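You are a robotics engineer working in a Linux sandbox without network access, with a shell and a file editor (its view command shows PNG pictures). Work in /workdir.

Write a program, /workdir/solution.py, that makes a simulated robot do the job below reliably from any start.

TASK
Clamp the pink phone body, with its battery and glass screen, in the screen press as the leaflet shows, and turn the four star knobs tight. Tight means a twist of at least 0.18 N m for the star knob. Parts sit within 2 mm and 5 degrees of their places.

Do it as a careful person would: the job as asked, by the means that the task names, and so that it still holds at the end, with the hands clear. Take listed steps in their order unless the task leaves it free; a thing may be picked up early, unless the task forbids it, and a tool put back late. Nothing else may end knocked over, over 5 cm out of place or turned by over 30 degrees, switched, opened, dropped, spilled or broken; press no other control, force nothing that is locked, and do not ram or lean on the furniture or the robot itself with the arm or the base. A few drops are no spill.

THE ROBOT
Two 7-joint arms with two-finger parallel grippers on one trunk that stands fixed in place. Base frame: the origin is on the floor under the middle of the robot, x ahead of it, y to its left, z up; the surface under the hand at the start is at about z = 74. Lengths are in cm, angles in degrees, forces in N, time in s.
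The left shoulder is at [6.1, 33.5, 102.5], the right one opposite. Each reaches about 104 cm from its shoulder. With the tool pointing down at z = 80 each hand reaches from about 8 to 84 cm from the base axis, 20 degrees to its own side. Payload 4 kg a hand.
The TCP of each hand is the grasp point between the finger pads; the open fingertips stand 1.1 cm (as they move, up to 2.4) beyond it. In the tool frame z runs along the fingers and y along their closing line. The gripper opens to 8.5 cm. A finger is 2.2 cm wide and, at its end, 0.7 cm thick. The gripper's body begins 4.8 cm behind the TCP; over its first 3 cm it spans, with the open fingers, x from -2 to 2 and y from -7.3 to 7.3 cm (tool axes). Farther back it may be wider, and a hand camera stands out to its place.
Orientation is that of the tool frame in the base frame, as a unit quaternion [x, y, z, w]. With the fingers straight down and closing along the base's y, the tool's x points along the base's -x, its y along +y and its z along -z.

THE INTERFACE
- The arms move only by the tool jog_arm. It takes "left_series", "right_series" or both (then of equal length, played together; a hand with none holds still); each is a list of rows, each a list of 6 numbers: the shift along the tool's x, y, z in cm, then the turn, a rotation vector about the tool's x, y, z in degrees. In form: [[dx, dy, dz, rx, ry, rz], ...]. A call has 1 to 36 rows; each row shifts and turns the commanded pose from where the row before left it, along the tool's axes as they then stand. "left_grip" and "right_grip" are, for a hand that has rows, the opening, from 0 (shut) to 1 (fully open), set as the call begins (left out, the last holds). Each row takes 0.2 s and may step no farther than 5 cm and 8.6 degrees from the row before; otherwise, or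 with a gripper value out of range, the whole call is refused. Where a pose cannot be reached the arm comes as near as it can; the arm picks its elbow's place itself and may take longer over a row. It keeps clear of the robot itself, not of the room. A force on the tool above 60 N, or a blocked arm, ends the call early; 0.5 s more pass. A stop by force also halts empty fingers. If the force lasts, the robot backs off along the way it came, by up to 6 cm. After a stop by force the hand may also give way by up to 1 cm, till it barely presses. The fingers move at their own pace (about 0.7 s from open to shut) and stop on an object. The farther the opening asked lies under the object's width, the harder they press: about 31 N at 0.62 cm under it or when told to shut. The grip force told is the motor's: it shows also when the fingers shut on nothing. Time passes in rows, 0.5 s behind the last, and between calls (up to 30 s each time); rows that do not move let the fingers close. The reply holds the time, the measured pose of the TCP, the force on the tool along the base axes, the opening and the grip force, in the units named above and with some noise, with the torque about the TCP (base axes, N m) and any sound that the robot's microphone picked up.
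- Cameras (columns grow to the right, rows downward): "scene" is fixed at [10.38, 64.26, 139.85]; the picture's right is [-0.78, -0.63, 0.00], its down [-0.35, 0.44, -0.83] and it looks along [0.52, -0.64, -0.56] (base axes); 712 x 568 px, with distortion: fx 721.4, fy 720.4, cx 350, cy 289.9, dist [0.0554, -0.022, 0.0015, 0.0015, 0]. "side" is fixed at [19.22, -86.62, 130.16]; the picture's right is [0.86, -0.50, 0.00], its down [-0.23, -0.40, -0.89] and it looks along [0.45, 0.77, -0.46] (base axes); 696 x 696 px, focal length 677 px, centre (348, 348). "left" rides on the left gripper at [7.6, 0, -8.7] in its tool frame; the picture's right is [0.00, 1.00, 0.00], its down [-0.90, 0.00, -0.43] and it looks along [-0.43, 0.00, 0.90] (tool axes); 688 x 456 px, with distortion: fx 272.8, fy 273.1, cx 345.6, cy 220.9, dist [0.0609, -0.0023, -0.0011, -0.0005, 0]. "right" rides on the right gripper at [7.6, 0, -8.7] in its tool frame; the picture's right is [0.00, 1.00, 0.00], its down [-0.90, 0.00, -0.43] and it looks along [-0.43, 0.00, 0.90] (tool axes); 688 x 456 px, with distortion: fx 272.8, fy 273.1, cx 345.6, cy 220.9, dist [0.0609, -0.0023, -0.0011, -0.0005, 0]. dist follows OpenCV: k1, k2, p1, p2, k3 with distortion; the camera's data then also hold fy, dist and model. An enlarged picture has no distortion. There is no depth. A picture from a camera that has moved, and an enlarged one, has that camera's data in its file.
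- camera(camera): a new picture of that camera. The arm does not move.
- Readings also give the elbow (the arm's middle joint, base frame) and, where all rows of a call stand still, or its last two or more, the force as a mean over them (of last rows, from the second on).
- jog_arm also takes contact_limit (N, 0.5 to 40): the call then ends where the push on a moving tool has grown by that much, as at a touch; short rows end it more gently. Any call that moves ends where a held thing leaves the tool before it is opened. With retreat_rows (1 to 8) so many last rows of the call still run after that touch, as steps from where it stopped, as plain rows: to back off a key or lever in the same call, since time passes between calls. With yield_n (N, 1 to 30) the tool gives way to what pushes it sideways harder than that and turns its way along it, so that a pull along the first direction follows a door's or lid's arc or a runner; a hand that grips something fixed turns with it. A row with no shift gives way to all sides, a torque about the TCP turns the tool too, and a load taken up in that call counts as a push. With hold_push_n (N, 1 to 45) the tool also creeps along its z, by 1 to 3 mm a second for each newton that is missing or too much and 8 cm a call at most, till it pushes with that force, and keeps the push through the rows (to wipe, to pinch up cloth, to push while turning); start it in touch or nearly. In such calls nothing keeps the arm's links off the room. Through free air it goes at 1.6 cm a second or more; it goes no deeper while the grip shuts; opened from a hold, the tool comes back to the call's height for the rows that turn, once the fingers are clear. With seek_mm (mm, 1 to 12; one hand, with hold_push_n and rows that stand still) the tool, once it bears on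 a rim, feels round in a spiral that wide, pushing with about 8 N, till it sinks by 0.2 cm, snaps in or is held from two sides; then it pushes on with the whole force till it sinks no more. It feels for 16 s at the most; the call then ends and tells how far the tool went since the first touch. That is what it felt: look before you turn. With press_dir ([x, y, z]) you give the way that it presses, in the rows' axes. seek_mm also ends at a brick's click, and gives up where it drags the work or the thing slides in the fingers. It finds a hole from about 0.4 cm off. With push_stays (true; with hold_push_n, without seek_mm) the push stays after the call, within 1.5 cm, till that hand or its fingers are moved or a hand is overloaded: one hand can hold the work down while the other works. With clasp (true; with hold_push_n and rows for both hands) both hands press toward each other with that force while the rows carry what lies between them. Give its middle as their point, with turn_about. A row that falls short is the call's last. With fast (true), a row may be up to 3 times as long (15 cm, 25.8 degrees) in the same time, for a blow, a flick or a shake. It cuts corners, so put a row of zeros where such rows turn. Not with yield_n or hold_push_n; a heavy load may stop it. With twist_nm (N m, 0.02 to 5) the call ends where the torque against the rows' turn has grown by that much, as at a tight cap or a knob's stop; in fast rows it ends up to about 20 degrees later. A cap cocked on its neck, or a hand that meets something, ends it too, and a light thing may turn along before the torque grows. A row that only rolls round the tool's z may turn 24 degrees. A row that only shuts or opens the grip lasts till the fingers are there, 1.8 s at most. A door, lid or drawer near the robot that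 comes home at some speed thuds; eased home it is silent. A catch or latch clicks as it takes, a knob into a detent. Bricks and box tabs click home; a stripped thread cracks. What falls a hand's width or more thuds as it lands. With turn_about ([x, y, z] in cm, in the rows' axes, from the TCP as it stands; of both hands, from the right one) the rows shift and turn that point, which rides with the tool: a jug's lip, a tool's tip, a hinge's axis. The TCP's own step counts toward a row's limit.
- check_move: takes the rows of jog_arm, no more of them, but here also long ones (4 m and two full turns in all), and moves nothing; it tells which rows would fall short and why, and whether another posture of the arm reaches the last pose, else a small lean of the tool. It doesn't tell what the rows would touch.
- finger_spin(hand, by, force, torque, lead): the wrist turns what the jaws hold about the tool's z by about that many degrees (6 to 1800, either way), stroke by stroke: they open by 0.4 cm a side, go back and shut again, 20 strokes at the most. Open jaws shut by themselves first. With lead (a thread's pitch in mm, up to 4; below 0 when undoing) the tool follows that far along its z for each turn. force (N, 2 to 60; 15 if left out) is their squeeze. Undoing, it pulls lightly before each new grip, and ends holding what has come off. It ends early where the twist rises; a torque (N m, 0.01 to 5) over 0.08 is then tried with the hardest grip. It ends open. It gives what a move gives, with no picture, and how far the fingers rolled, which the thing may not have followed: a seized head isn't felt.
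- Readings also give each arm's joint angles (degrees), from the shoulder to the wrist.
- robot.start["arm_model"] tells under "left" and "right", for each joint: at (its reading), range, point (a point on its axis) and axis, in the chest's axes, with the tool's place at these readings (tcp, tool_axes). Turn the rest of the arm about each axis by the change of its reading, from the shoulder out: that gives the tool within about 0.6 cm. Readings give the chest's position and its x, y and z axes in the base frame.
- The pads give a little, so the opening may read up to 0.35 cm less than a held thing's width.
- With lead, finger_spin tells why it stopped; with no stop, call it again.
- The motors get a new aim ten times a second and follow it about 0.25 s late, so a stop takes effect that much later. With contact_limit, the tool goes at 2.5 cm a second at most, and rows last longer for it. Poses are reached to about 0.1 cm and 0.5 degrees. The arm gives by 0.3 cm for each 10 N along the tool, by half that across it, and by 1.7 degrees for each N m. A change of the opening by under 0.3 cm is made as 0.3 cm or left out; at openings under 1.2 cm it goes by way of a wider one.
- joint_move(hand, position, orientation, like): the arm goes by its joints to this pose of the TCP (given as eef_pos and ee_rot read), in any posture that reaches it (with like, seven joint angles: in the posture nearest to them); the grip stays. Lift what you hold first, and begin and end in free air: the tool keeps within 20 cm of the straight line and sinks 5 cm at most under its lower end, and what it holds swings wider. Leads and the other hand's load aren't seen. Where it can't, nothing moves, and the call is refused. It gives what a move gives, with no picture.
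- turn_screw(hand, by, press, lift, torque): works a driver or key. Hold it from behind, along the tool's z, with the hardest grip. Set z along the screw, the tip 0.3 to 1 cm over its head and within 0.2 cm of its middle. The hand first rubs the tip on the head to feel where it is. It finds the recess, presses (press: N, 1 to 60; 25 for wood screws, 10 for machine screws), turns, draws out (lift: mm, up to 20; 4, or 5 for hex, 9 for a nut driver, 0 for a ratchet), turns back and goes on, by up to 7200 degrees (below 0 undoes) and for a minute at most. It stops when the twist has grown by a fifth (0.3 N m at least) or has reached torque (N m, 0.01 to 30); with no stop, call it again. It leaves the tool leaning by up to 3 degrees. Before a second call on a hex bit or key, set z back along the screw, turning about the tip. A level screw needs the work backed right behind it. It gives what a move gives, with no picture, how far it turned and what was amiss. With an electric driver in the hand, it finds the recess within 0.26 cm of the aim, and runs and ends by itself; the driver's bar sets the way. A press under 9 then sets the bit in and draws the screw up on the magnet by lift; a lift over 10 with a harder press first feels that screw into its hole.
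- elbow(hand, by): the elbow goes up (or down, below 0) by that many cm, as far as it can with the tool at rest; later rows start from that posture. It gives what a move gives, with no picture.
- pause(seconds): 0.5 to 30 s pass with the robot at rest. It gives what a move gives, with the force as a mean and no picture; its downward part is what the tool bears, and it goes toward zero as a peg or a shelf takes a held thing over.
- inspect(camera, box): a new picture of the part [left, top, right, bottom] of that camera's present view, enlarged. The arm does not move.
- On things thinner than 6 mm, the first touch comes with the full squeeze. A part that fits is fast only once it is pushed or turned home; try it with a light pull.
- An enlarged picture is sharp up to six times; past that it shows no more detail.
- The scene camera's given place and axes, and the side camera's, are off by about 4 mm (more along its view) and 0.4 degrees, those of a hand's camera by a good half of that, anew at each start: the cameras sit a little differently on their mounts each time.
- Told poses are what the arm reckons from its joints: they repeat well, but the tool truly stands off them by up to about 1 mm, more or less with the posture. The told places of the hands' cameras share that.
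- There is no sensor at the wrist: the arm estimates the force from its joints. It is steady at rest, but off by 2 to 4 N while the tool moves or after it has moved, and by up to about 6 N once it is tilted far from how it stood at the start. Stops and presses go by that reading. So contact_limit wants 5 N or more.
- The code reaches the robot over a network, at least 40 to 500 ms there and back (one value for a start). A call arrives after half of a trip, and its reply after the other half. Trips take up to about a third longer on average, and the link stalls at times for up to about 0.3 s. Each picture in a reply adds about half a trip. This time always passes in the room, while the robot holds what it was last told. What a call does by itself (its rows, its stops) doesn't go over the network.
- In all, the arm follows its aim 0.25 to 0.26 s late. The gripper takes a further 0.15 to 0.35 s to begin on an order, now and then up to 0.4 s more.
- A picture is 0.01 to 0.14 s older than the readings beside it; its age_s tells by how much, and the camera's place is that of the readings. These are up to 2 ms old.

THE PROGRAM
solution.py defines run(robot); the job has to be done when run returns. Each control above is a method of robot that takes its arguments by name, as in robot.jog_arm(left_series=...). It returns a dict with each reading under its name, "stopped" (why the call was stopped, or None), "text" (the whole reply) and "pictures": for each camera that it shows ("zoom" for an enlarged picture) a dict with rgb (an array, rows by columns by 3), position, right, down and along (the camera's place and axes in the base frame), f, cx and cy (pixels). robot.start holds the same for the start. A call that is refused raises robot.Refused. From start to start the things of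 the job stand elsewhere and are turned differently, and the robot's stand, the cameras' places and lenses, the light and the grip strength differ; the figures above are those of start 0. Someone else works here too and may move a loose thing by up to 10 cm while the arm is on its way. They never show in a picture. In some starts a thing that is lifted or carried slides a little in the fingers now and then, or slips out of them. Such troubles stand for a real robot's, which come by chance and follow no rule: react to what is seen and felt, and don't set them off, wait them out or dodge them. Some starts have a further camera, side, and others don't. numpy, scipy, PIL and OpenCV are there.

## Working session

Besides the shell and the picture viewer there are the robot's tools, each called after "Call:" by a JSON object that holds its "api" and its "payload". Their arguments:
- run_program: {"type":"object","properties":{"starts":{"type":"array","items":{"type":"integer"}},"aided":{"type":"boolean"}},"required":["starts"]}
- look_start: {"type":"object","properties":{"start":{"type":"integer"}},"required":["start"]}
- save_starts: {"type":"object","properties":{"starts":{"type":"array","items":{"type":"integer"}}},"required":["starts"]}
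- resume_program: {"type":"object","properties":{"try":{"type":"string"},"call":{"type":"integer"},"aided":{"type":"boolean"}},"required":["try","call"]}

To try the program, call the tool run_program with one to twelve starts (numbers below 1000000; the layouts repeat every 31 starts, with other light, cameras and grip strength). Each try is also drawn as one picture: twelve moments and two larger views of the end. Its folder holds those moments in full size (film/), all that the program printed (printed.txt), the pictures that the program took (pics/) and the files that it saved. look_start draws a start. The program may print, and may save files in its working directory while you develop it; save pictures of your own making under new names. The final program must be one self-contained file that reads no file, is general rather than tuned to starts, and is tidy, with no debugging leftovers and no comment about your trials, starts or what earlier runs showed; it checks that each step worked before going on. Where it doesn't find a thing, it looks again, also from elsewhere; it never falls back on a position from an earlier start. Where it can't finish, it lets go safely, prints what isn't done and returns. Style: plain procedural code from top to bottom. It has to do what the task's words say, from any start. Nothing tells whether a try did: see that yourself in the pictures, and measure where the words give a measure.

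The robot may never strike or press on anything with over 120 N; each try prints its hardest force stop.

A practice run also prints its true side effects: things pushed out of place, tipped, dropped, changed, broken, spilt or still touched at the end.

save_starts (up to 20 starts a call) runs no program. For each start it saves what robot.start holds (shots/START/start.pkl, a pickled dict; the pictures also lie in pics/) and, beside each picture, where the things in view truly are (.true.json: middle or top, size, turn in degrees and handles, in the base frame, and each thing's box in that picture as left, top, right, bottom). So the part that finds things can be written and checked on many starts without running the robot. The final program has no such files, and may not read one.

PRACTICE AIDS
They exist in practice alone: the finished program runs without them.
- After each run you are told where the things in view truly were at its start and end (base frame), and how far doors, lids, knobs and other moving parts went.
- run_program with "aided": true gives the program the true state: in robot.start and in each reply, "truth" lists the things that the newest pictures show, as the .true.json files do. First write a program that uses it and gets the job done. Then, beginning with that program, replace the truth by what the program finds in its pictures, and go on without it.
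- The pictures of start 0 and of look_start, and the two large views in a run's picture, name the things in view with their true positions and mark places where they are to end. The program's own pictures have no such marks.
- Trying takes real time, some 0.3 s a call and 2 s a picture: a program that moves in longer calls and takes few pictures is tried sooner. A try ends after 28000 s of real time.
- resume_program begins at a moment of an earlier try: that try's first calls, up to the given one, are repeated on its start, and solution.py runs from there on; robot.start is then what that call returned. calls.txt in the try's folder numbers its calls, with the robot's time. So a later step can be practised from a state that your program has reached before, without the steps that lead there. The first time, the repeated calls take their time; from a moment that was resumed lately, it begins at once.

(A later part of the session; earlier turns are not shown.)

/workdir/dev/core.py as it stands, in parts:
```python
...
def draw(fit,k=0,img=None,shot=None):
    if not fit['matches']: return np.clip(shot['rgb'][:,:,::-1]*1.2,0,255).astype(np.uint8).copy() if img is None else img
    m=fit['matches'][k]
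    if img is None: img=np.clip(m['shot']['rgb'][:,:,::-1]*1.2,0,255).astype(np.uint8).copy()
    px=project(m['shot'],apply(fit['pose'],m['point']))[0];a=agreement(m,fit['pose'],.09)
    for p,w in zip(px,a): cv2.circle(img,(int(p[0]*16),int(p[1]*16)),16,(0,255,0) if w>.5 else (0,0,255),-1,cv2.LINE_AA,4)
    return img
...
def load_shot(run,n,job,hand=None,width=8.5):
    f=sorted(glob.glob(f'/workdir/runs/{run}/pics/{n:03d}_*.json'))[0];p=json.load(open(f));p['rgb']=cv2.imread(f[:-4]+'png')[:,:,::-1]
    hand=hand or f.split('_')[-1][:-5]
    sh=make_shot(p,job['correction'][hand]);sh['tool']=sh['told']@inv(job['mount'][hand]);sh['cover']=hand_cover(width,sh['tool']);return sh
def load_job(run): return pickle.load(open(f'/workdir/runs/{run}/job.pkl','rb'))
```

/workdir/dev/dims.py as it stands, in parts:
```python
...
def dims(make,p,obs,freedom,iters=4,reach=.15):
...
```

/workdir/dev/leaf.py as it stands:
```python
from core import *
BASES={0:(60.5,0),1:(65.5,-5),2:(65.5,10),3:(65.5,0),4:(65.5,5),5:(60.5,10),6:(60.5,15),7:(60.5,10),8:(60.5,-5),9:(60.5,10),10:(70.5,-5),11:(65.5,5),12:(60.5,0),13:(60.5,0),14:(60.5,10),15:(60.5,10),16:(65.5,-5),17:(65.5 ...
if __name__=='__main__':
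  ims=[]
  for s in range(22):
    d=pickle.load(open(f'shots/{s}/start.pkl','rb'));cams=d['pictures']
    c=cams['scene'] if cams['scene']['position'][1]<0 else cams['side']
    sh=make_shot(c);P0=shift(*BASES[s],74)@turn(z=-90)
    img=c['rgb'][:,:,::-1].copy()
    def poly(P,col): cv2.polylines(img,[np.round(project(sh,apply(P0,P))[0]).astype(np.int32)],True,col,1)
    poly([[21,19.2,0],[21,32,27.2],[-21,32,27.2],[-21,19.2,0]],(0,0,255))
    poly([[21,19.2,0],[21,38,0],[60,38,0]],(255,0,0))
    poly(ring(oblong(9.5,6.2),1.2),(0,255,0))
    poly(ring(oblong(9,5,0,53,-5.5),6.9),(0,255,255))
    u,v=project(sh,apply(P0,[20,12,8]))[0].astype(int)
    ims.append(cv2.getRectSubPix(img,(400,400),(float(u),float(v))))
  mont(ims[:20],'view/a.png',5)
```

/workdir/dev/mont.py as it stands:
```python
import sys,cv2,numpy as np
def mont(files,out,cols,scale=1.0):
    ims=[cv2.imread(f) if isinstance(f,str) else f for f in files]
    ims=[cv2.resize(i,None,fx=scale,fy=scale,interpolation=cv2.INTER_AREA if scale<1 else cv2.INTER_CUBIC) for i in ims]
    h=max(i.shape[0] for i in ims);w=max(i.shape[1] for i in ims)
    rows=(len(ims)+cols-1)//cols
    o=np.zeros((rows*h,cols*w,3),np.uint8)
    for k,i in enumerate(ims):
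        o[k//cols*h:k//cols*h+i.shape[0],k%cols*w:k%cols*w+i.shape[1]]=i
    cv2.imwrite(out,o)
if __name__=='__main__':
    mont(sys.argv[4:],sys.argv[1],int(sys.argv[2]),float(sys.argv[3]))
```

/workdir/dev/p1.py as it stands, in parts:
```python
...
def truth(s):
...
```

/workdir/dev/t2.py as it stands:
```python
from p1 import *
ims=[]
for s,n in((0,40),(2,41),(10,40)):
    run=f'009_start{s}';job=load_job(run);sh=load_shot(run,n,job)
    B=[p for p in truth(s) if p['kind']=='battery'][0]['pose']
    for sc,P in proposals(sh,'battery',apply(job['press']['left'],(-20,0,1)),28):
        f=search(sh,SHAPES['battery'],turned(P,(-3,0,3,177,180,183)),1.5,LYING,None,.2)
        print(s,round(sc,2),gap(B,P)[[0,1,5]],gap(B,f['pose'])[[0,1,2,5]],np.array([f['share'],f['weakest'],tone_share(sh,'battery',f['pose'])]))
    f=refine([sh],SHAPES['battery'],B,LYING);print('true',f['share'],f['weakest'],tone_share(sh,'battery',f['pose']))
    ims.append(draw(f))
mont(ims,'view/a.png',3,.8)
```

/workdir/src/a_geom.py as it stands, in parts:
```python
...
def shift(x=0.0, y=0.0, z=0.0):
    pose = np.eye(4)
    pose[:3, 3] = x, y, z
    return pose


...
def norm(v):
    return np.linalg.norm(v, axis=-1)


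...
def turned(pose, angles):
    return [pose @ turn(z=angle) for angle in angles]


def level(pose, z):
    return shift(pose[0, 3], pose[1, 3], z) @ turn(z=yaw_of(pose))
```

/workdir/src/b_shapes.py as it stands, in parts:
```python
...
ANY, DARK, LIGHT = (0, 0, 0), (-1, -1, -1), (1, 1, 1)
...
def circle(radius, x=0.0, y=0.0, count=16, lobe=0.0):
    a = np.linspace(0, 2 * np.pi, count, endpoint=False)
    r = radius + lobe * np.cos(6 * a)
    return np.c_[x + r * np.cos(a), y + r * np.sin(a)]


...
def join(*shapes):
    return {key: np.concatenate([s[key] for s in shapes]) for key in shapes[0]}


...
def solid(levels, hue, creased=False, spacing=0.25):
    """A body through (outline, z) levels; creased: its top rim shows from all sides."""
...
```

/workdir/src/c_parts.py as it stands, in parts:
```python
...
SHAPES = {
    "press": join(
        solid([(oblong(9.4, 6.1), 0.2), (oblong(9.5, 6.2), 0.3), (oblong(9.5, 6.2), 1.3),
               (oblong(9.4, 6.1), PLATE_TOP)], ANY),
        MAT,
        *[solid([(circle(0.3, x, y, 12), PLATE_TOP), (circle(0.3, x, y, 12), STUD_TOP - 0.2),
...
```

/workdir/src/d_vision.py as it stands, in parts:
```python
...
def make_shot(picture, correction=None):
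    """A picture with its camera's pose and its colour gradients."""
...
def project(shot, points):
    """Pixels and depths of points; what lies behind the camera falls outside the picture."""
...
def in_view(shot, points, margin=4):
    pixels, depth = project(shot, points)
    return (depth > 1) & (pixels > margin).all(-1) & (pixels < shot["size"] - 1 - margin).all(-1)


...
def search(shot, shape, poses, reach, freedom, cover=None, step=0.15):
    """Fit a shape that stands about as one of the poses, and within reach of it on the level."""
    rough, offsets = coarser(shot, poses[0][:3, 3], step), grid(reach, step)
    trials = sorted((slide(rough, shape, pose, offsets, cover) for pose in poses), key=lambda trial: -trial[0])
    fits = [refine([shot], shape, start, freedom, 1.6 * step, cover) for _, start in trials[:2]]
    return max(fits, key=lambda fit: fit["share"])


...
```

```bash
cd /workdir && python - <<'E'
p='dev/core.py';s=open(p).read()
s=s.replace("""    f=sorted(glob.glob(f'/workdir/runs/{run}/pics/{n:03d}_*.json'))[0];""","""    calls=[int(l.split()[0]) for l in open(f'/workdir/runs/{run}/calls.txt') if l.split()[-1] in('camera','inspect')]
    fs=sorted((f for f in glob.glob(f'/workdir/runs/{run}/pics/*.json') if '/000_' not in f and 'true' not in f),key=lambda f:int(os.path.basename(f).split('_')[0]))
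    f=fs[calls.index(n)];""")
open(p,'w').write(s)
E
python dev/t2.py
```

```text
0 0.76 [-1.114  9.006 -1.   ] [ -1.333   8.974  -0.093 179.503] [0.564 0.271 0.802]
0 0.44 [ 24.622   8.591 147.   ] [ 24.638   8.505  -0.097 144.711] [0.256 0.1   0.805]
0 0.4 [ 24.801  14.3   147.   ] [ 25.353  15.16   -0.057 -35.766] [0.225 0.183 0.812]
0 0.4 [ 29.243  11.401 147.   ] [ 29.82   12.425  -0.052 -33.527] [0.223 0.108 0.752]
0 0.26 [ 33.572  28.967 147.   ] [ 32.712  28.44   -0.051 154.102] [0.222 0.132 0.634]
0 0.25 [  4.173   7.92  103.   ] [  4.171   8.055  -0.054 -75.411] [0.175 0.131 0.513]
0 0.23 [21.721 12.426 55.   ] [21.166 12.59  -0.049 57.236] [0.229 0.177 0.69 ]
0 0.22 [17.136 -8.055 67.   ] [16.133 -9.613 -0.046 64.617] [0.239 0.081 0.555]
true 0.623623357922846 0.5111773002956882 0.9629034842615541
2 0.77 [-1.165  9.159  0.   ] [-1.093  9.211  0.001  0.166] [0.576 0.242 0.705]
2 0.63 [-0.057 -1.226 -4.   ] [ 0.102 -0.009 -0.074  0.035] [0.61  0.233 0.708]
2 0.43 [12.222 -3.039 56.   ] [  12.309   -3.001    0.001 -127.003] [0.213 0.053 1.   ]
2 0.42 [ 16.137  -4.03  -36.   ] [ 16.721  -3.305  -0.049 -34.2  ] [0.215 0.139 0.767]
2 0.37 [ 9.593 -1.129 56.   ] [ 9.803 -1.19  -0.078 54.713] [0.324 0.159 0.936]
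2 0.32 [ 1.815  3.903 -4.   ] [   0.689    2.907   -0.06  -179.956] [0.419 0.304 0.567]
2 0.31 [  4.203   8.04  100.   ] [  4.12    8.168  -0.053 -78.119] [0.187 0.162 0.606]
2 0.28 [  3.021 -19.531  60.   ] [  2.974 -19.63   -0.058  53.466] [0.289 0.085 0.595]
true 0.6107355577620119 0.22684889438183276 0.7076937704086302
10 0.75 [-1.117  9.266  0.   ] [-1.229  9.225  0.05   0.01 ] [0.515 0.248 0.709]
10 0.41 [ 21.01    5.736 152.   ] [ 20.874   5.452   0.052 151.704] [0.302 0.189 0.63 ]
10 0.41 [21.118  9.687 72.   ] [  21.368    9.57     0.039 -117.007] [0.165 0.061 0.999]
10 0.4 [ 25.368   8.938 152.   ] [ 25.894   9.968   0.048 -29.267] [0.227 0.117 0.724]
10 0.34 [  4.308   8.09  100.   ] [  4.795   8.065   0.048 -89.123] [0.323 0.216 0.65 ]
10 0.29 [ 30.842  26.899 152.   ] [ 30.248  26.649   0.046 156.086] [0.165 0.117 0.715]
10 0.27 [18.15  11.033 52.   ] [18.504 11.096  0.022 55.98 ] [0.204 0.187 0.828]
10 0.25 [1.83  4.203 0.   ] [2.062 4.232 0.072 0.028] [0.395 0.326 0.754]
true 0.7193235162306093 0.5016763281587212 0.6303899383544922
```

View /workdir/view/a.png

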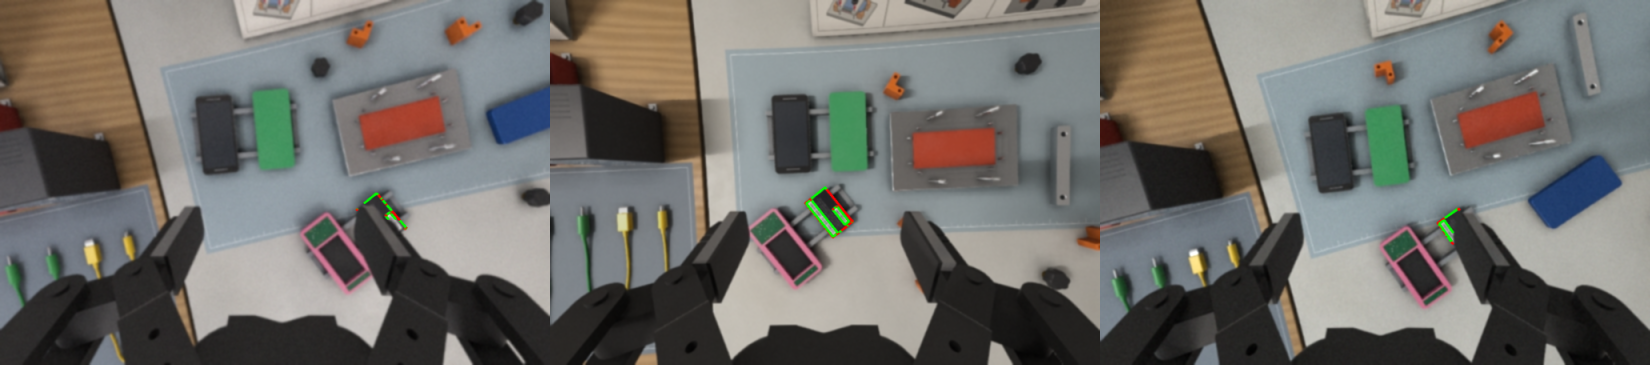

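```bash
cd /workdir && cat > dev/t3.py <<'E'
from p1 import *
job=load_job('007_start0')
v=pickle.load(open('runs/004_start0/views.pkl','rb'))
ims=[v['knob_70']['rgb'][:,:,::-1],v['knob_top']['rgb'][:,:,::-1]]
shots=[load_shot('008_start0',234+n,job,'right',w) for n,w in((2,8.5),(11,2.77),(36,8.5),(45,2.77))] if 0 else None
print(open('runs/008_start0/calls.txt').read()[:100],sorted(os.listdir('runs/008_start0/pics'))[::2])
mont(ims,'view/a.png',2)
E
python dev/t3.py; cat dev/dims.py | head -30
```

```text
1 0.2 s camera
2 0.5 s camera
3 4.0 s jog_arm
4 6.5 s jog_arm
5 7.7 s pause
6 8.0 s inspect
7 8.3 s  ['270_zoom.json', '272_zoom.json', '282_zoom.json', '284_zoom.json', '285_zoom.json', '292_zoom.json', '295_zoom.json', '298_zoom.json', '301_zoom.json', '304_zoom.json', '307_zoom.json', '310_zoom.json', '312_zoom.json', '321_zoom.json', '323_zoom.json', '324_zoom.json', '331_zoom.json', '342_zoom.json']
from core import *
def dims(make,p,obs,freedom,iters=4,reach=.15):
    names=list(p);x=np.array([p[k] for k in names],float)
    for it in range(iters):
        S=make(**dict(zip(names,x)));S['id']=np.arange(len(S['point']))
        D=[]
        for k in range(len(x)):
            for e in (1e-5,-1e-5):
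                y=x.copy();y[k]+=e;Q=make(**dict(zip(names,y)))['point']
                if len(Q)==len(S['point']):break
            D.append((Q-S['point'])/e)
        from scipy.spatial import cKDTree
        tree=cKDTree(S['point'])
        H=np.eye(len(x))/.1**2;g=np.zeros(len(x));fits=[]
        for o in obs:
            f=refine([o[0]],S,o[1],freedom,reach,anchor=o[2] if len(o)>2 else None);o[1]=f['pose'];fits.append(f)
            if not f['matches']:continue
            m=f['matches'][0];idx=tree.query(m['point'])[1]
            w=agreement(m,f['pose'],.14 if it<2 else .08)*m['length']/.02**2;r=misfit(m,f['pose'])
            A=np.array([(misfit(m,f['pose']@nudge(e))-r)/.01 for e in .01*np.eye(6)])
            Bm=np.array([(misfit(dict(m,point=m['point']+.01*d[idx]),f['pose'])-r)/.01 for d in D])
            K=np.linalg.inv((A*w)@A.T+np.diag(1/np.array(freedom,float)**2));C=(Bm*w)@A.T
            H+=(Bm*w)@Bm.T-C@K@C.T;g+=(Bm*w)@r
        x-=np.linalg.solve(H,g)
        print({k:round(float(v),3) for k,v in zip(names,x)},np.mean([f['share'] for f in fits]))
    return fits
if __name__=='__main__':
    def make(pt,pb,mx,my,mt,sx,sy,sr,st,ax,ay,bx,by,pr,ptop):
        return join(solid([(oblong(9.5,6.2),pb),(oblong(9.5,6.2),pt)],ANY),
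        solid([(oblong(mx,my),1.2),(oblong(mx,my),mt)],ANY),
```

View /workdir/view/a.png

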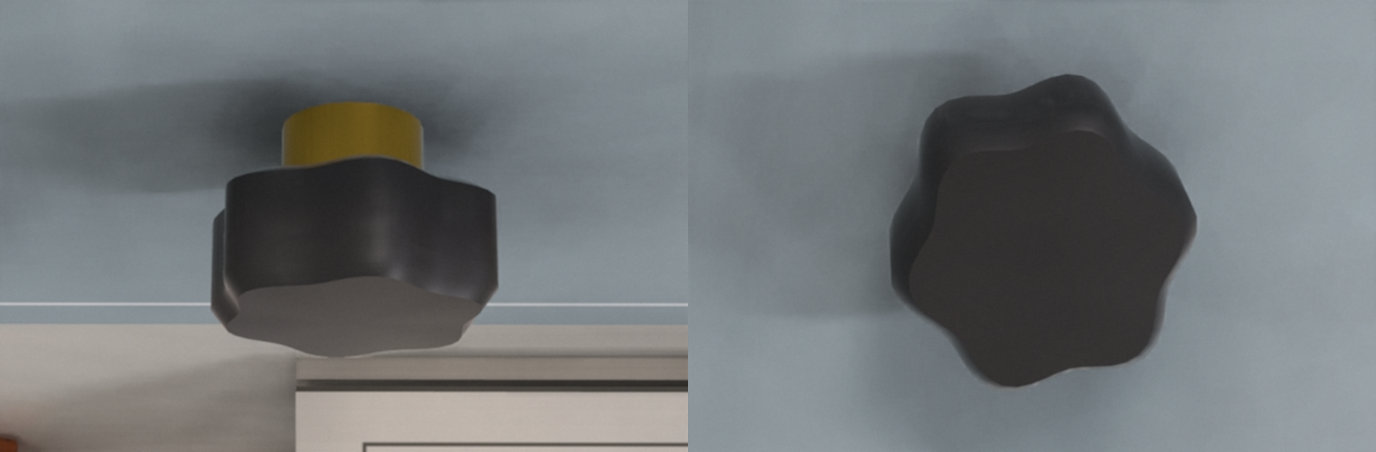

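```bash
cd /workdir && cat > dev/t3.py <<'E'
from p1 import *
from dims import dims
job=load_job('007_start0')
v=pickle.load(open('runs/004_start0/views.pkl','rb'))
K=[p['pose'] for p in truth(0) if p['kind']=='knob']
obs=[]
def add(sh,P,reach=.6):
    f=search(sh,SHAPES['knob'],turned(P,range(0,60,6)),reach,(.3,.3,.1,.2,.2,5));obs.append([sh,f['pose'],level(f['pose'],P[2,3])]);print(f['share'])
for k in('knob_70','knob_top'):
    sh=make_shot(v[k],job['correction']['left']);P=[P for P in K if in_view(sh,P[:3,3])][0];add(sh,shift(z=-.09)@P)
for n in(272,312):
    f=f'runs/008_start0/pics/{n}_zoom.json';p=json.load(open(f));p['rgb']=cv2.imread(f[:-4]+'png')[:,:,::-1]
    sh=make_shot(p,job['correction']['right']);P=[P for P in K if in_view(sh,P[:3,3])][0];add(sh,shift(z=-.09)@P)
for run,ns in(('009_start0',(52,53,54)),('009_start10',(52,53,54,55))):
    j=load_job(run)
    for n in ns:
        sh=load_shot(run,n,j,'right');P=min((p['pose'] for p in j['loose'] if p['kind']=='knob'),key=lambda P:norm(project(sh,P[:3,3])[0]-sh['size']/2));add(sh,P)
def make(r,l,z0,z1,r2,l2,h):
    return join(solid([(circle(r,count=48,lobe=l),z0),(circle(r,count=48,lobe=l),z1),(circle(r2,count=48,lobe=l2),2.0)],DARK),solid([(circle(h),0),(circle(h),.7)],ANY))
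fits=dims(make,dict(r=1.3,l=.1,z0=.7,z1=1.8,r2=1.17,l2=.09,h=.7),obs,(.3,.3,.05,.2,.2,5),6)
mont([draw(f) for f in fits[:6]],'view/a.png',3,.8)
E
python dev/t3.py
```

```text
0.5819966853710602
0.7928873876352576
0.8078531304103624
0.7818517280330617
0.7343710459378336
0.7456148920623022
0.8028279836809741
0.7853266108156639
0.8232835978178729
0.8131565195980844
0.8099358855231669
{'r': 1.338, 'l': 0.114, 'z0': 0.8, 'z1': 1.731, 'r2': 1.204, 'l2': 0.111, 'h': 0.723} 0.7389164937580169
{'r': 1.344, 'l': 0.114, 'z0': 0.873, 'z1': 1.74, 'r2': 1.218, 'l2': 0.1, 'h': 0.718} 0.9508082068980882
{'r': 1.345, 'l': 0.113, 'z0': 0.887, 'z1': 1.748, 'r2': 1.221, 'l2': 0.101, 'h': 0.714} 0.9737314237812477
{'r': 1.345, 'l': 0.113, 'z0': 0.889, 'z1': 1.75, 'r2': 1.221, 'l2': 0.101, 'h': 0.714} 0.9754051717181234
{'r': 1.345, 'l': 0.113, 'z0': 0.889, 'z1': 1.75, 'r2': 1.221, 'l2': 0.101, 'h': 0.713} 0.9748669003069351
{'r': 1.345, 'l': 0.113, 'z0': 0.889, 'z1': 1.75, 'r2': 1.222, 'l2': 0.101, 'h': 0.713} 0.9749540092851703
```

View /workdir/view/a.png

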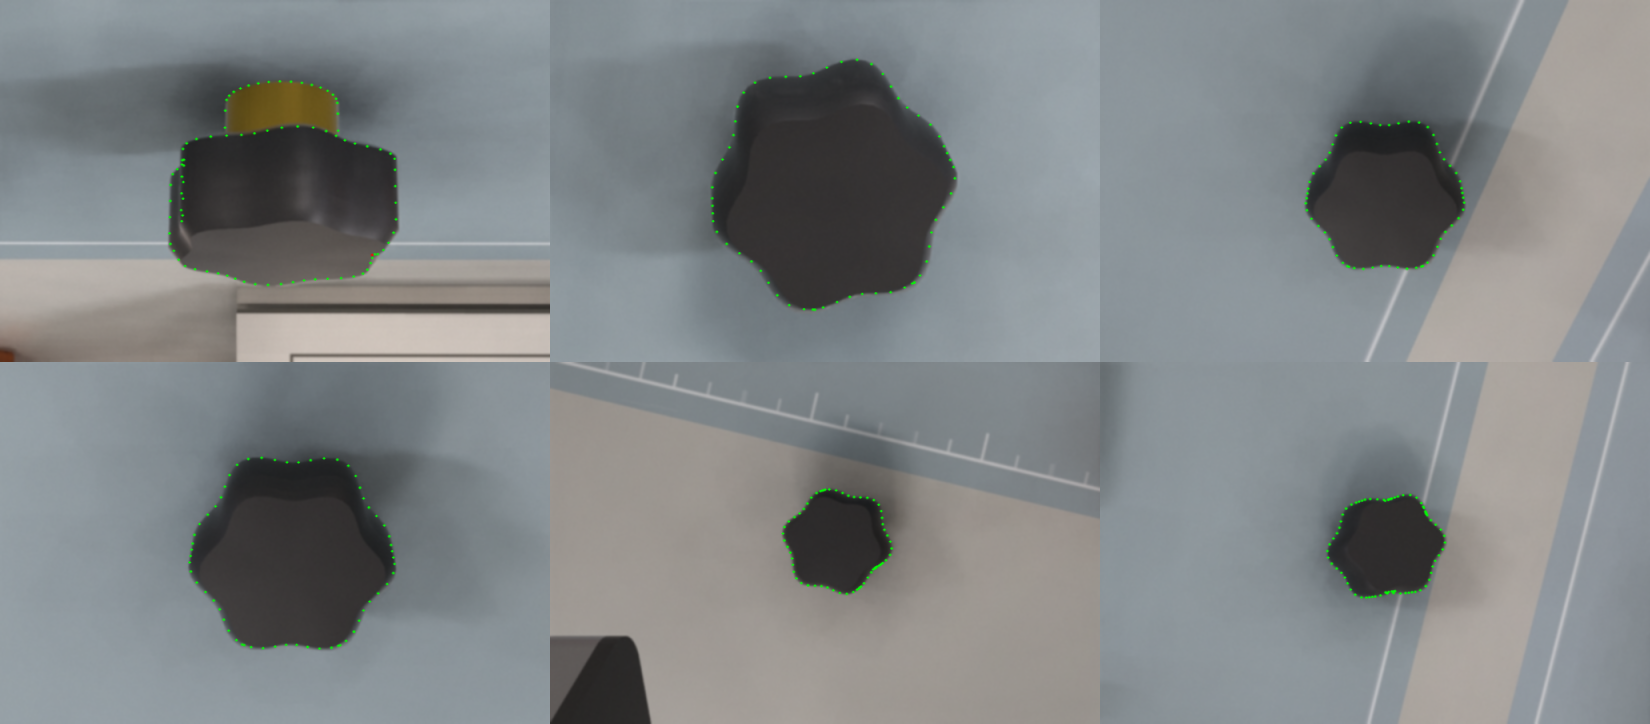

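```bash
cd /workdir && ls -la . src dev runs && wc -l src/*.py && cat src/a_geom.py src/c_parts.py
```

```text
.:
total 104
drwxr-xr-x  9 agent agent  4096 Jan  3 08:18 .
drwxr-xr-x 22 root  root   4096 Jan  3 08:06 ..
drwxr-xr-x  2 agent agent  4096 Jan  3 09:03 dev
drwxr-xr-x  2 agent agent  4096 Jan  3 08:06 pics
drwxr-xr-x 14 agent agent  4096 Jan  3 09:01 runs
drwxr-xr-x 24 agent agent  4096 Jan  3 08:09 shots
-rw-r--r--  1 agent agent 67960 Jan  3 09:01 solution.py
drwxr-xr-x  2 agent agent  4096 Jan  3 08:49 src
drwxr-xr-x  3 agent agent  4096 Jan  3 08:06 start0
drwxr-xr-x  2 agent agent  4096 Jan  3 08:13 view

dev:
total 112
drwxr-xr-x 2 agent agent  4096 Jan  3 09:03 .
drwxr-xr-x 9 agent agent  4096 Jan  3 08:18 ..
-rw-r--r-- 1 agent agent   426 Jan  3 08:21 build.py
-rw-r--r-- 1 agent agent  1481 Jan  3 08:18 cal1.py
-rw-r--r-- 1 agent agent  1973 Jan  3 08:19 cal2.py
-rw-r--r-- 1 agent agent  1682 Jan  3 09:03 core.py
-rw-r--r-- 1 agent agent  1628 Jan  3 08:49 debug.py
-rw-r--r-- 1 agent agent  2732 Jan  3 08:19 dims.py
-rw-r--r-- 1 agent agent  1076 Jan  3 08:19 leaf.py
-rw-r--r-- 1 agent agent  2238 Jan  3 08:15 lib0.py
-rw-r--r-- 1 agent agent  3699 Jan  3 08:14 m1.py
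-rw-r--r-- 1 agent agent   616 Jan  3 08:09 mont.py
-rw-r--r-- 1 agent agent  1953 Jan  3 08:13 ortho.py
-rw-r--r-- 1 agent agent  1326 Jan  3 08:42 p1.py
-rw-r--r-- 1 agent agent  1698 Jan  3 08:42 p2.py
-rw-r--r-- 1 agent agent   386 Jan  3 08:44 p3.py
-rw-r--r-- 1 agent agent  1622 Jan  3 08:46 p4.py
-rw-r--r-- 1 agent agent   503 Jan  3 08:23 t1.py
-rw-r--r-- 1 agent agent   674 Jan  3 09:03 t2.py
-rw-r--r-- 1 agent agent  1358 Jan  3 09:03 t3.py
-rw-r--r-- 1 agent agent  5279 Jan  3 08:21 x1.py
-rw-r--r-- 1 agent agent 12993 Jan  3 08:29 x2.py
-rw-r--r-- 1 agent agent   480 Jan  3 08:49 x3.py
-rw-r--r-- 1 agent agent   701 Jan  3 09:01 x4.py

runs:
total 56
drwxr-xr-x 14 agent agent 4096 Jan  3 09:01 .
drwxr-xr-x  9 agent agent 4096 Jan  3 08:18 ..
drwxr-xr-x  4 agent agent 4096 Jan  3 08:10 003_start0
drwxr-xr-x  4 agent agent 4096 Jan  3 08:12 004_start0
drwxr-xr-x  4 agent agent 4096 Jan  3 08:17 005_start0
drwxr-xr-x  4 agent agent 4096 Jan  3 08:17 005_start10
drwxr-xr-x  4 agent agent 4096 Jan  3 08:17 005_start2
drwxr-xr-x  4 agent agent 4096 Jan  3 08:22 006_start0
drwxr-xr-x  4 agent agent 4096 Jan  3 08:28 007_start0
drwxr-xr-x  4 agent agent 4096 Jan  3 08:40 008_start0
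drwxr-xr-x  4 agent agent 4096 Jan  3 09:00 009_start0
drwxr-xr-x  4 agent agent 4096 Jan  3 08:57 009_start10
drwxr-xr-x  4 agent agent 4096 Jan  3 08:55 009_start2
drwxr-xr-x  4 agent agent 4096 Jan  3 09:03 010_start0

src:
total 96
drwxr-xr-x 2 agent agent  4096 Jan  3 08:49 .
drwxr-xr-x 9 agent agent  4096 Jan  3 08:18 ..
-rw-r--r-- 1 agent agent  1906 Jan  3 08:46 a_geom.py
-rw-r--r-- 1 agent agent  4152 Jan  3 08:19 b_shapes.py
-rw-r--r-- 1 agent agent  5568 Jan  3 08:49 c_parts.py
-rw-r--r-- 1 agent agent 13699 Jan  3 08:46 d_vision.py
-rw-r--r-- 1 agent agent 12075 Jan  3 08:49 e_arm.py
-rw-r--r-- 1 agent agent  5152 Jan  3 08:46 f_look.py
-rw-r--r-- 1 agent agent  5255 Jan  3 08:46 g_find.py
-rw-r--r-- 1 agent agent  7625 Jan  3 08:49 h_handle.py
-rw-r--r-- 1 agent agent  9383 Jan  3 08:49 i_act.py
-rw-r--r-- 1 agent agent   816 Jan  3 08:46 y_begin.py
   89 src/a_geom.py
   97 src/b_shapes.py
   96 src/c_parts.py
  263 src/d_vision.py
  279 src/e_arm.py
   98 src/f_look.py
  105 src/g_find.py
  139 src/h_handle.py
  205 src/i_act.py
   16 src/y_begin.py
 1387 total
"""Assemble the phone in the screen press and tighten its four star knobs.

Lengths are in cm and angles in degrees. A pose is a 4 x 4 matrix. A part's
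own frame has its origin in the middle of its foot, with z upward.
"""
from functools import lru_cache

import cv2
import numpy as np
from scipy.optimize import least_squares
from scipy.spatial.transform import Rotation


class GiveUp(Exception):
    """The job cannot be carried on."""


class Slipped(Exception):
    """The hand has lost the part that it held."""


# ---------------------------------------------------------------- poses

def shift(x=0.0, y=0.0, z=0.0):
    pose = np.eye(4)
    pose[:3, 3] = x, y, z
    return pose


def turn(x=0.0, y=0.0, z=0.0):
    pose = np.eye(4)
    pose[:3, :3] = cv2.Rodrigues(np.radians(np.array([x, y, z], float)))[0]
    return pose


def nudge(six):
    return shift(*six[:3]) @ turn(*six[3:6])


def inv(pose):
    return np.linalg.inv(pose)


def gap(a, b):
    """Shift and rotation vector that lead from pose a to pose b, in a's axes."""
    step = inv(a) @ b
    return np.r_[step[:3, 3], Rotation.from_matrix(step[:3, :3]).as_rotvec(degrees=True)]


def apply(pose, points):
    return np.asarray(points, float) @ pose[:3, :3].T + pose[:3, 3]


def norm(v):
    return np.linalg.norm(v, axis=-1)


def unit(v):
    return v / np.maximum(norm(v), 1e-9)[..., None]


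def wrap(angle, period=360.0):
    return (angle + period / 2) % period - period / 2


def bearing(v):
    return float(np.degrees(np.arctan2(v[1], v[0])))


def yaw_of(pose):
    return bearing(pose[:, 0])


def tilt_of(pose):
    return float(np.degrees(np.arccos(np.clip(pose[2, 2], -1, 1))))


def apart(a, b):
    return float(norm(a[:2, 3] - b[:2, 3]))


def turned(pose, angles):
    return [pose @ turn(z=angle) for angle in angles]


def level(pose, z):
    return shift(pose[0, 3], pose[1, 3], z) @ turn(z=yaw_of(pose))


# ---------------------------------------------------------------- the parts

PLATE_TOP, MAT_TOP, PIN_TOP, GUIDE_TOP, STUD_TOP = 1.4, 1.55, 2.3, 3.8, 5.9
BENCH, RACK_TOP, LEAFLET_SLOPE = 74.0, 1.0, 62.0
CORNERS = ((1, 1), (-1, 1), (-1, -1), (1, -1))
STUDS = [(3.6 * sx, 4.8 * sy) for sx, sy in CORNERS]
GUIDE_AT = (5.95, 2.65)
GUIDE_HOLES = ((-0.7, 0.8), (0.8, -0.7))
PINS = [(sx * (GUIDE_AT[0] + x), sy * (GUIDE_AT[1] + y)) for sx, sy in CORNERS for x, y in GUIDE_HOLES]

MAT = solid([(oblong(6.1, 2.8), PLATE_TOP), (oblong(6.1, 2.8), MAT_TOP)], RED)
SHAPES = {
    "press": join(
        solid([(oblong(9.4, 6.1), 0.2), (oblong(9.5, 6.2), 0.3), (oblong(9.5, 6.2), 1.3),
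               (oblong(9.4, 6.1), PLATE_TOP)], ANY),
        MAT,
        *[solid([(circle(0.3, x, y, 12), PLATE_TOP), (circle(0.3, x, y, 12), STUD_TOP - 0.2),
                 (circle(0.2, x, y, 12), STUD_TOP)], ANY) for x, y in STUDS]),
    "guide": join(
        solid([(ell(0.015), 0.015), (ell(0.015), 2.385)], ORANGE, spacing=0.15),
        *[patch(circle(0.26, x, y), 2.4, DARK) for x, y in GUIDE_HOLES]),
    "body": join(
        solid([(oblong(6.1, 2.8, 0.6), 0), (oblong(6.2, 2.9, 0.7), 0.1),
               (oblong(6.2, 2.9, 0.7), 0.7)], PINK),
        patch(oblong(1.5, 2.4, 0, 4.2), 0.7, GREEN), patch(oblong(0.45, 2.2, 0, -5.4), 0.7, GREEN)),
    "battery": join(
        solid([(oblong(3.5, 2.0, 0.1), 0.02), (oblong(3.5, 2.0, 0.1), 0.38)], DARK),
        patch(oblong(3.42, 0.49, 0, 0, 1.44), 0.4, LIGHT),
        patch(oblong(1.55, 0.43, 0, -1.55, -1.18), 0.4, LIGHT)),
    "glass": join(
        solid([(oblong(6.2, 2.9, 0.7), 0), (oblong(6.2, 2.9, 0.7), 0.25)], ANY),
        *[patch(oblong(0.08, 1.08, 0, x), 0.3, LIGHT) for x in (-5.55, 5.55)]),
    "foam": solid([(oblong(6.15, 2.85, 0.7), 0), (oblong(6.15, 2.85, 0.7), 0.6)], GREEN),
    "plate": solid([(oblong(6.2, 2.9, 0.7), 0.03), (oblong(6.2, 2.9, 0.7), 0.97)], BLUE),
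    "bar": join(
        solid([(oblong(6.0, 0.9, 0.2), 0), (oblong(6.0, 0.9, 0.2), 1.0)], ANY, creased=True),
        *[patch(circle(0.38, x), 1.0, DARK) for x in (-4.8, 4.8)]),
    "knob": join(
        solid([(circle(1.3, count=48, lobe=0.1), 0.7), (circle(1.3, count=48, lobe=0.1), 1.8),
               (circle(1.17, count=48, lobe=0.09), 2.0)], DARK),
        solid([(circle(0.7), 0), (circle(0.7), 0.7)], ANY)),
}

# A skin is the outside of a part that has one tone; of the press, it is the rubber mat.
TONES = {"press": 42, "guide": 60, "body": 6, "battery": "dark", "glass": "dark", "foam": 175,
         "plate": -117, "bar": "grey", "knob": "dark"}
SKINS = {kind: subset(shape, (shape["face1"] != shape["face2"]).any(1)) for kind, shape in SHAPES.items()}
SKINS["press"] = MAT
CELL = 0.25

LEAFLET = moved(join(patch(oblong(21.0, 14.85, 0, 0, 14.85), 0, LIGHT, 1.0),
                     patch(oblong(5.3, 3.45, 0, 12.7, 4.6), 0, DARK, 0.5),
                     patch(oblong(1.5, 1.6, 0, 12.7, 4.6), 0, BLUE, 0.5)), turn(x=LEAFLET_SLOPE))
PADS = join(*[solid([(oblong(1.1, 0.39, 0, 0, y), -2.6), (oblong(1.1, 0.39, 0, 0, y), 1.15)],
                    DARK, spacing=0.1) for y in (-4.675, 4.675)])
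PADS = subset(PADS, (PADS["point"][:, 2] > -2.2)
              & ((abs(PADS["point"][:, 1]) < 4.6) | (PADS["point"][:, 2] > 0.4)))

# size: the box round it; period: the turn after which it looks the same; width: between the jaws;
# side: the heights between which the jaws can bear; tips: the fingertips' height over its foot;
# entry: the height in the press at which it meets its seat; play: the room that it has there;
# pushes: the forces with which it is seated, one after the other as far as needed.
KINDS = {
    "guide": dict(name="corner guide", size=(2.6, 2.6, 2.4), period=360, width=2.6, side=(0.0, 2.4),
                  tips=0.9, entry=PIN_TOP, play=0.07, pushes=(16, 26, 38)),
    "body": dict(name="phone body", size=(12.4, 5.8, 0.7), period=360, width=5.8, side=(0.1, 0.7),
                 tips=0.05, entry=GUIDE_TOP, play=0.06, pushes=(6, 10)),
    "battery": dict(name="battery", size=(7.0, 4.0, 0.4), period=360, width=4.0, side=(0.0, 0.4),
                    tips=0.12, entry=MAT_TOP + 0.7, play=0.1, pushes=()),
    "glass": dict(name="glass screen", size=(12.4, 5.8, 0.3), period=180, width=5.8, side=(0.0, 0.3),
                  tips=0.0, entry=GUIDE_TOP, play=0.06, pushes=(6, 8)),
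    "foam": dict(name="foam pad", size=(12.3, 5.7, 0.6), period=180, width=5.7, side=(0.0, 0.6),
                 tips=0.12, entry=GUIDE_TOP, play=0.1, pushes=(6,)),
    "plate": dict(name="pressure plate", size=(12.4, 5.8, 1.0), period=180, width=5.8, side=(0.0, 1.0),
                  tips=0.22, entry=GUIDE_TOP, play=0.06, pushes=(6, 10)),
    "bar": dict(name="cross bar", size=(12.0, 1.8, 1.0), period=180, width=1.8, side=(0.0, 1.0),
                tips=0.22, entry=STUD_TOP, play=0.12, pushes=(7, 14)),
    "knob": dict(name="star knob", size=(2.8, 2.8, 2.0), period=60, width=2.5, side=(0.7, 1.8),
                 tips=0.55, entry=STUD_TOP, play=0.1, pushes=()),
}

HOVER, LET_GO, KNOB_OPEN, REGRIP = 1.5, 0.8, 3.5, 28.0

SEATS = {
    "guide": [shift(sx * GUIDE_AT[0], sy * GUIDE_AT[1], PLATE_TOP) @ turn(z=90 * k)
              for k, (sx, sy) in enumerate(CORNERS)],
    "body": [shift(z=MAT_TOP)],
    "battery": [shift(-1.2, 0, MAT_TOP + 0.3)],
    "glass": [shift(z=MAT_TOP + 0.7)],
    "foam": [shift(z=MAT_TOP + 1.0)],
    "plate": [shift(z=MAT_TOP + 1.6)],
    "bar": [shift(x, 0, MAT_TOP + 2.6) @ turn(z=90) for x in (-3.6, 3.6)],
    "knob": [shift(*STUDS[k], MAT_TOP + 3.6) for k in (1, 3, 0, 2)],
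}
```

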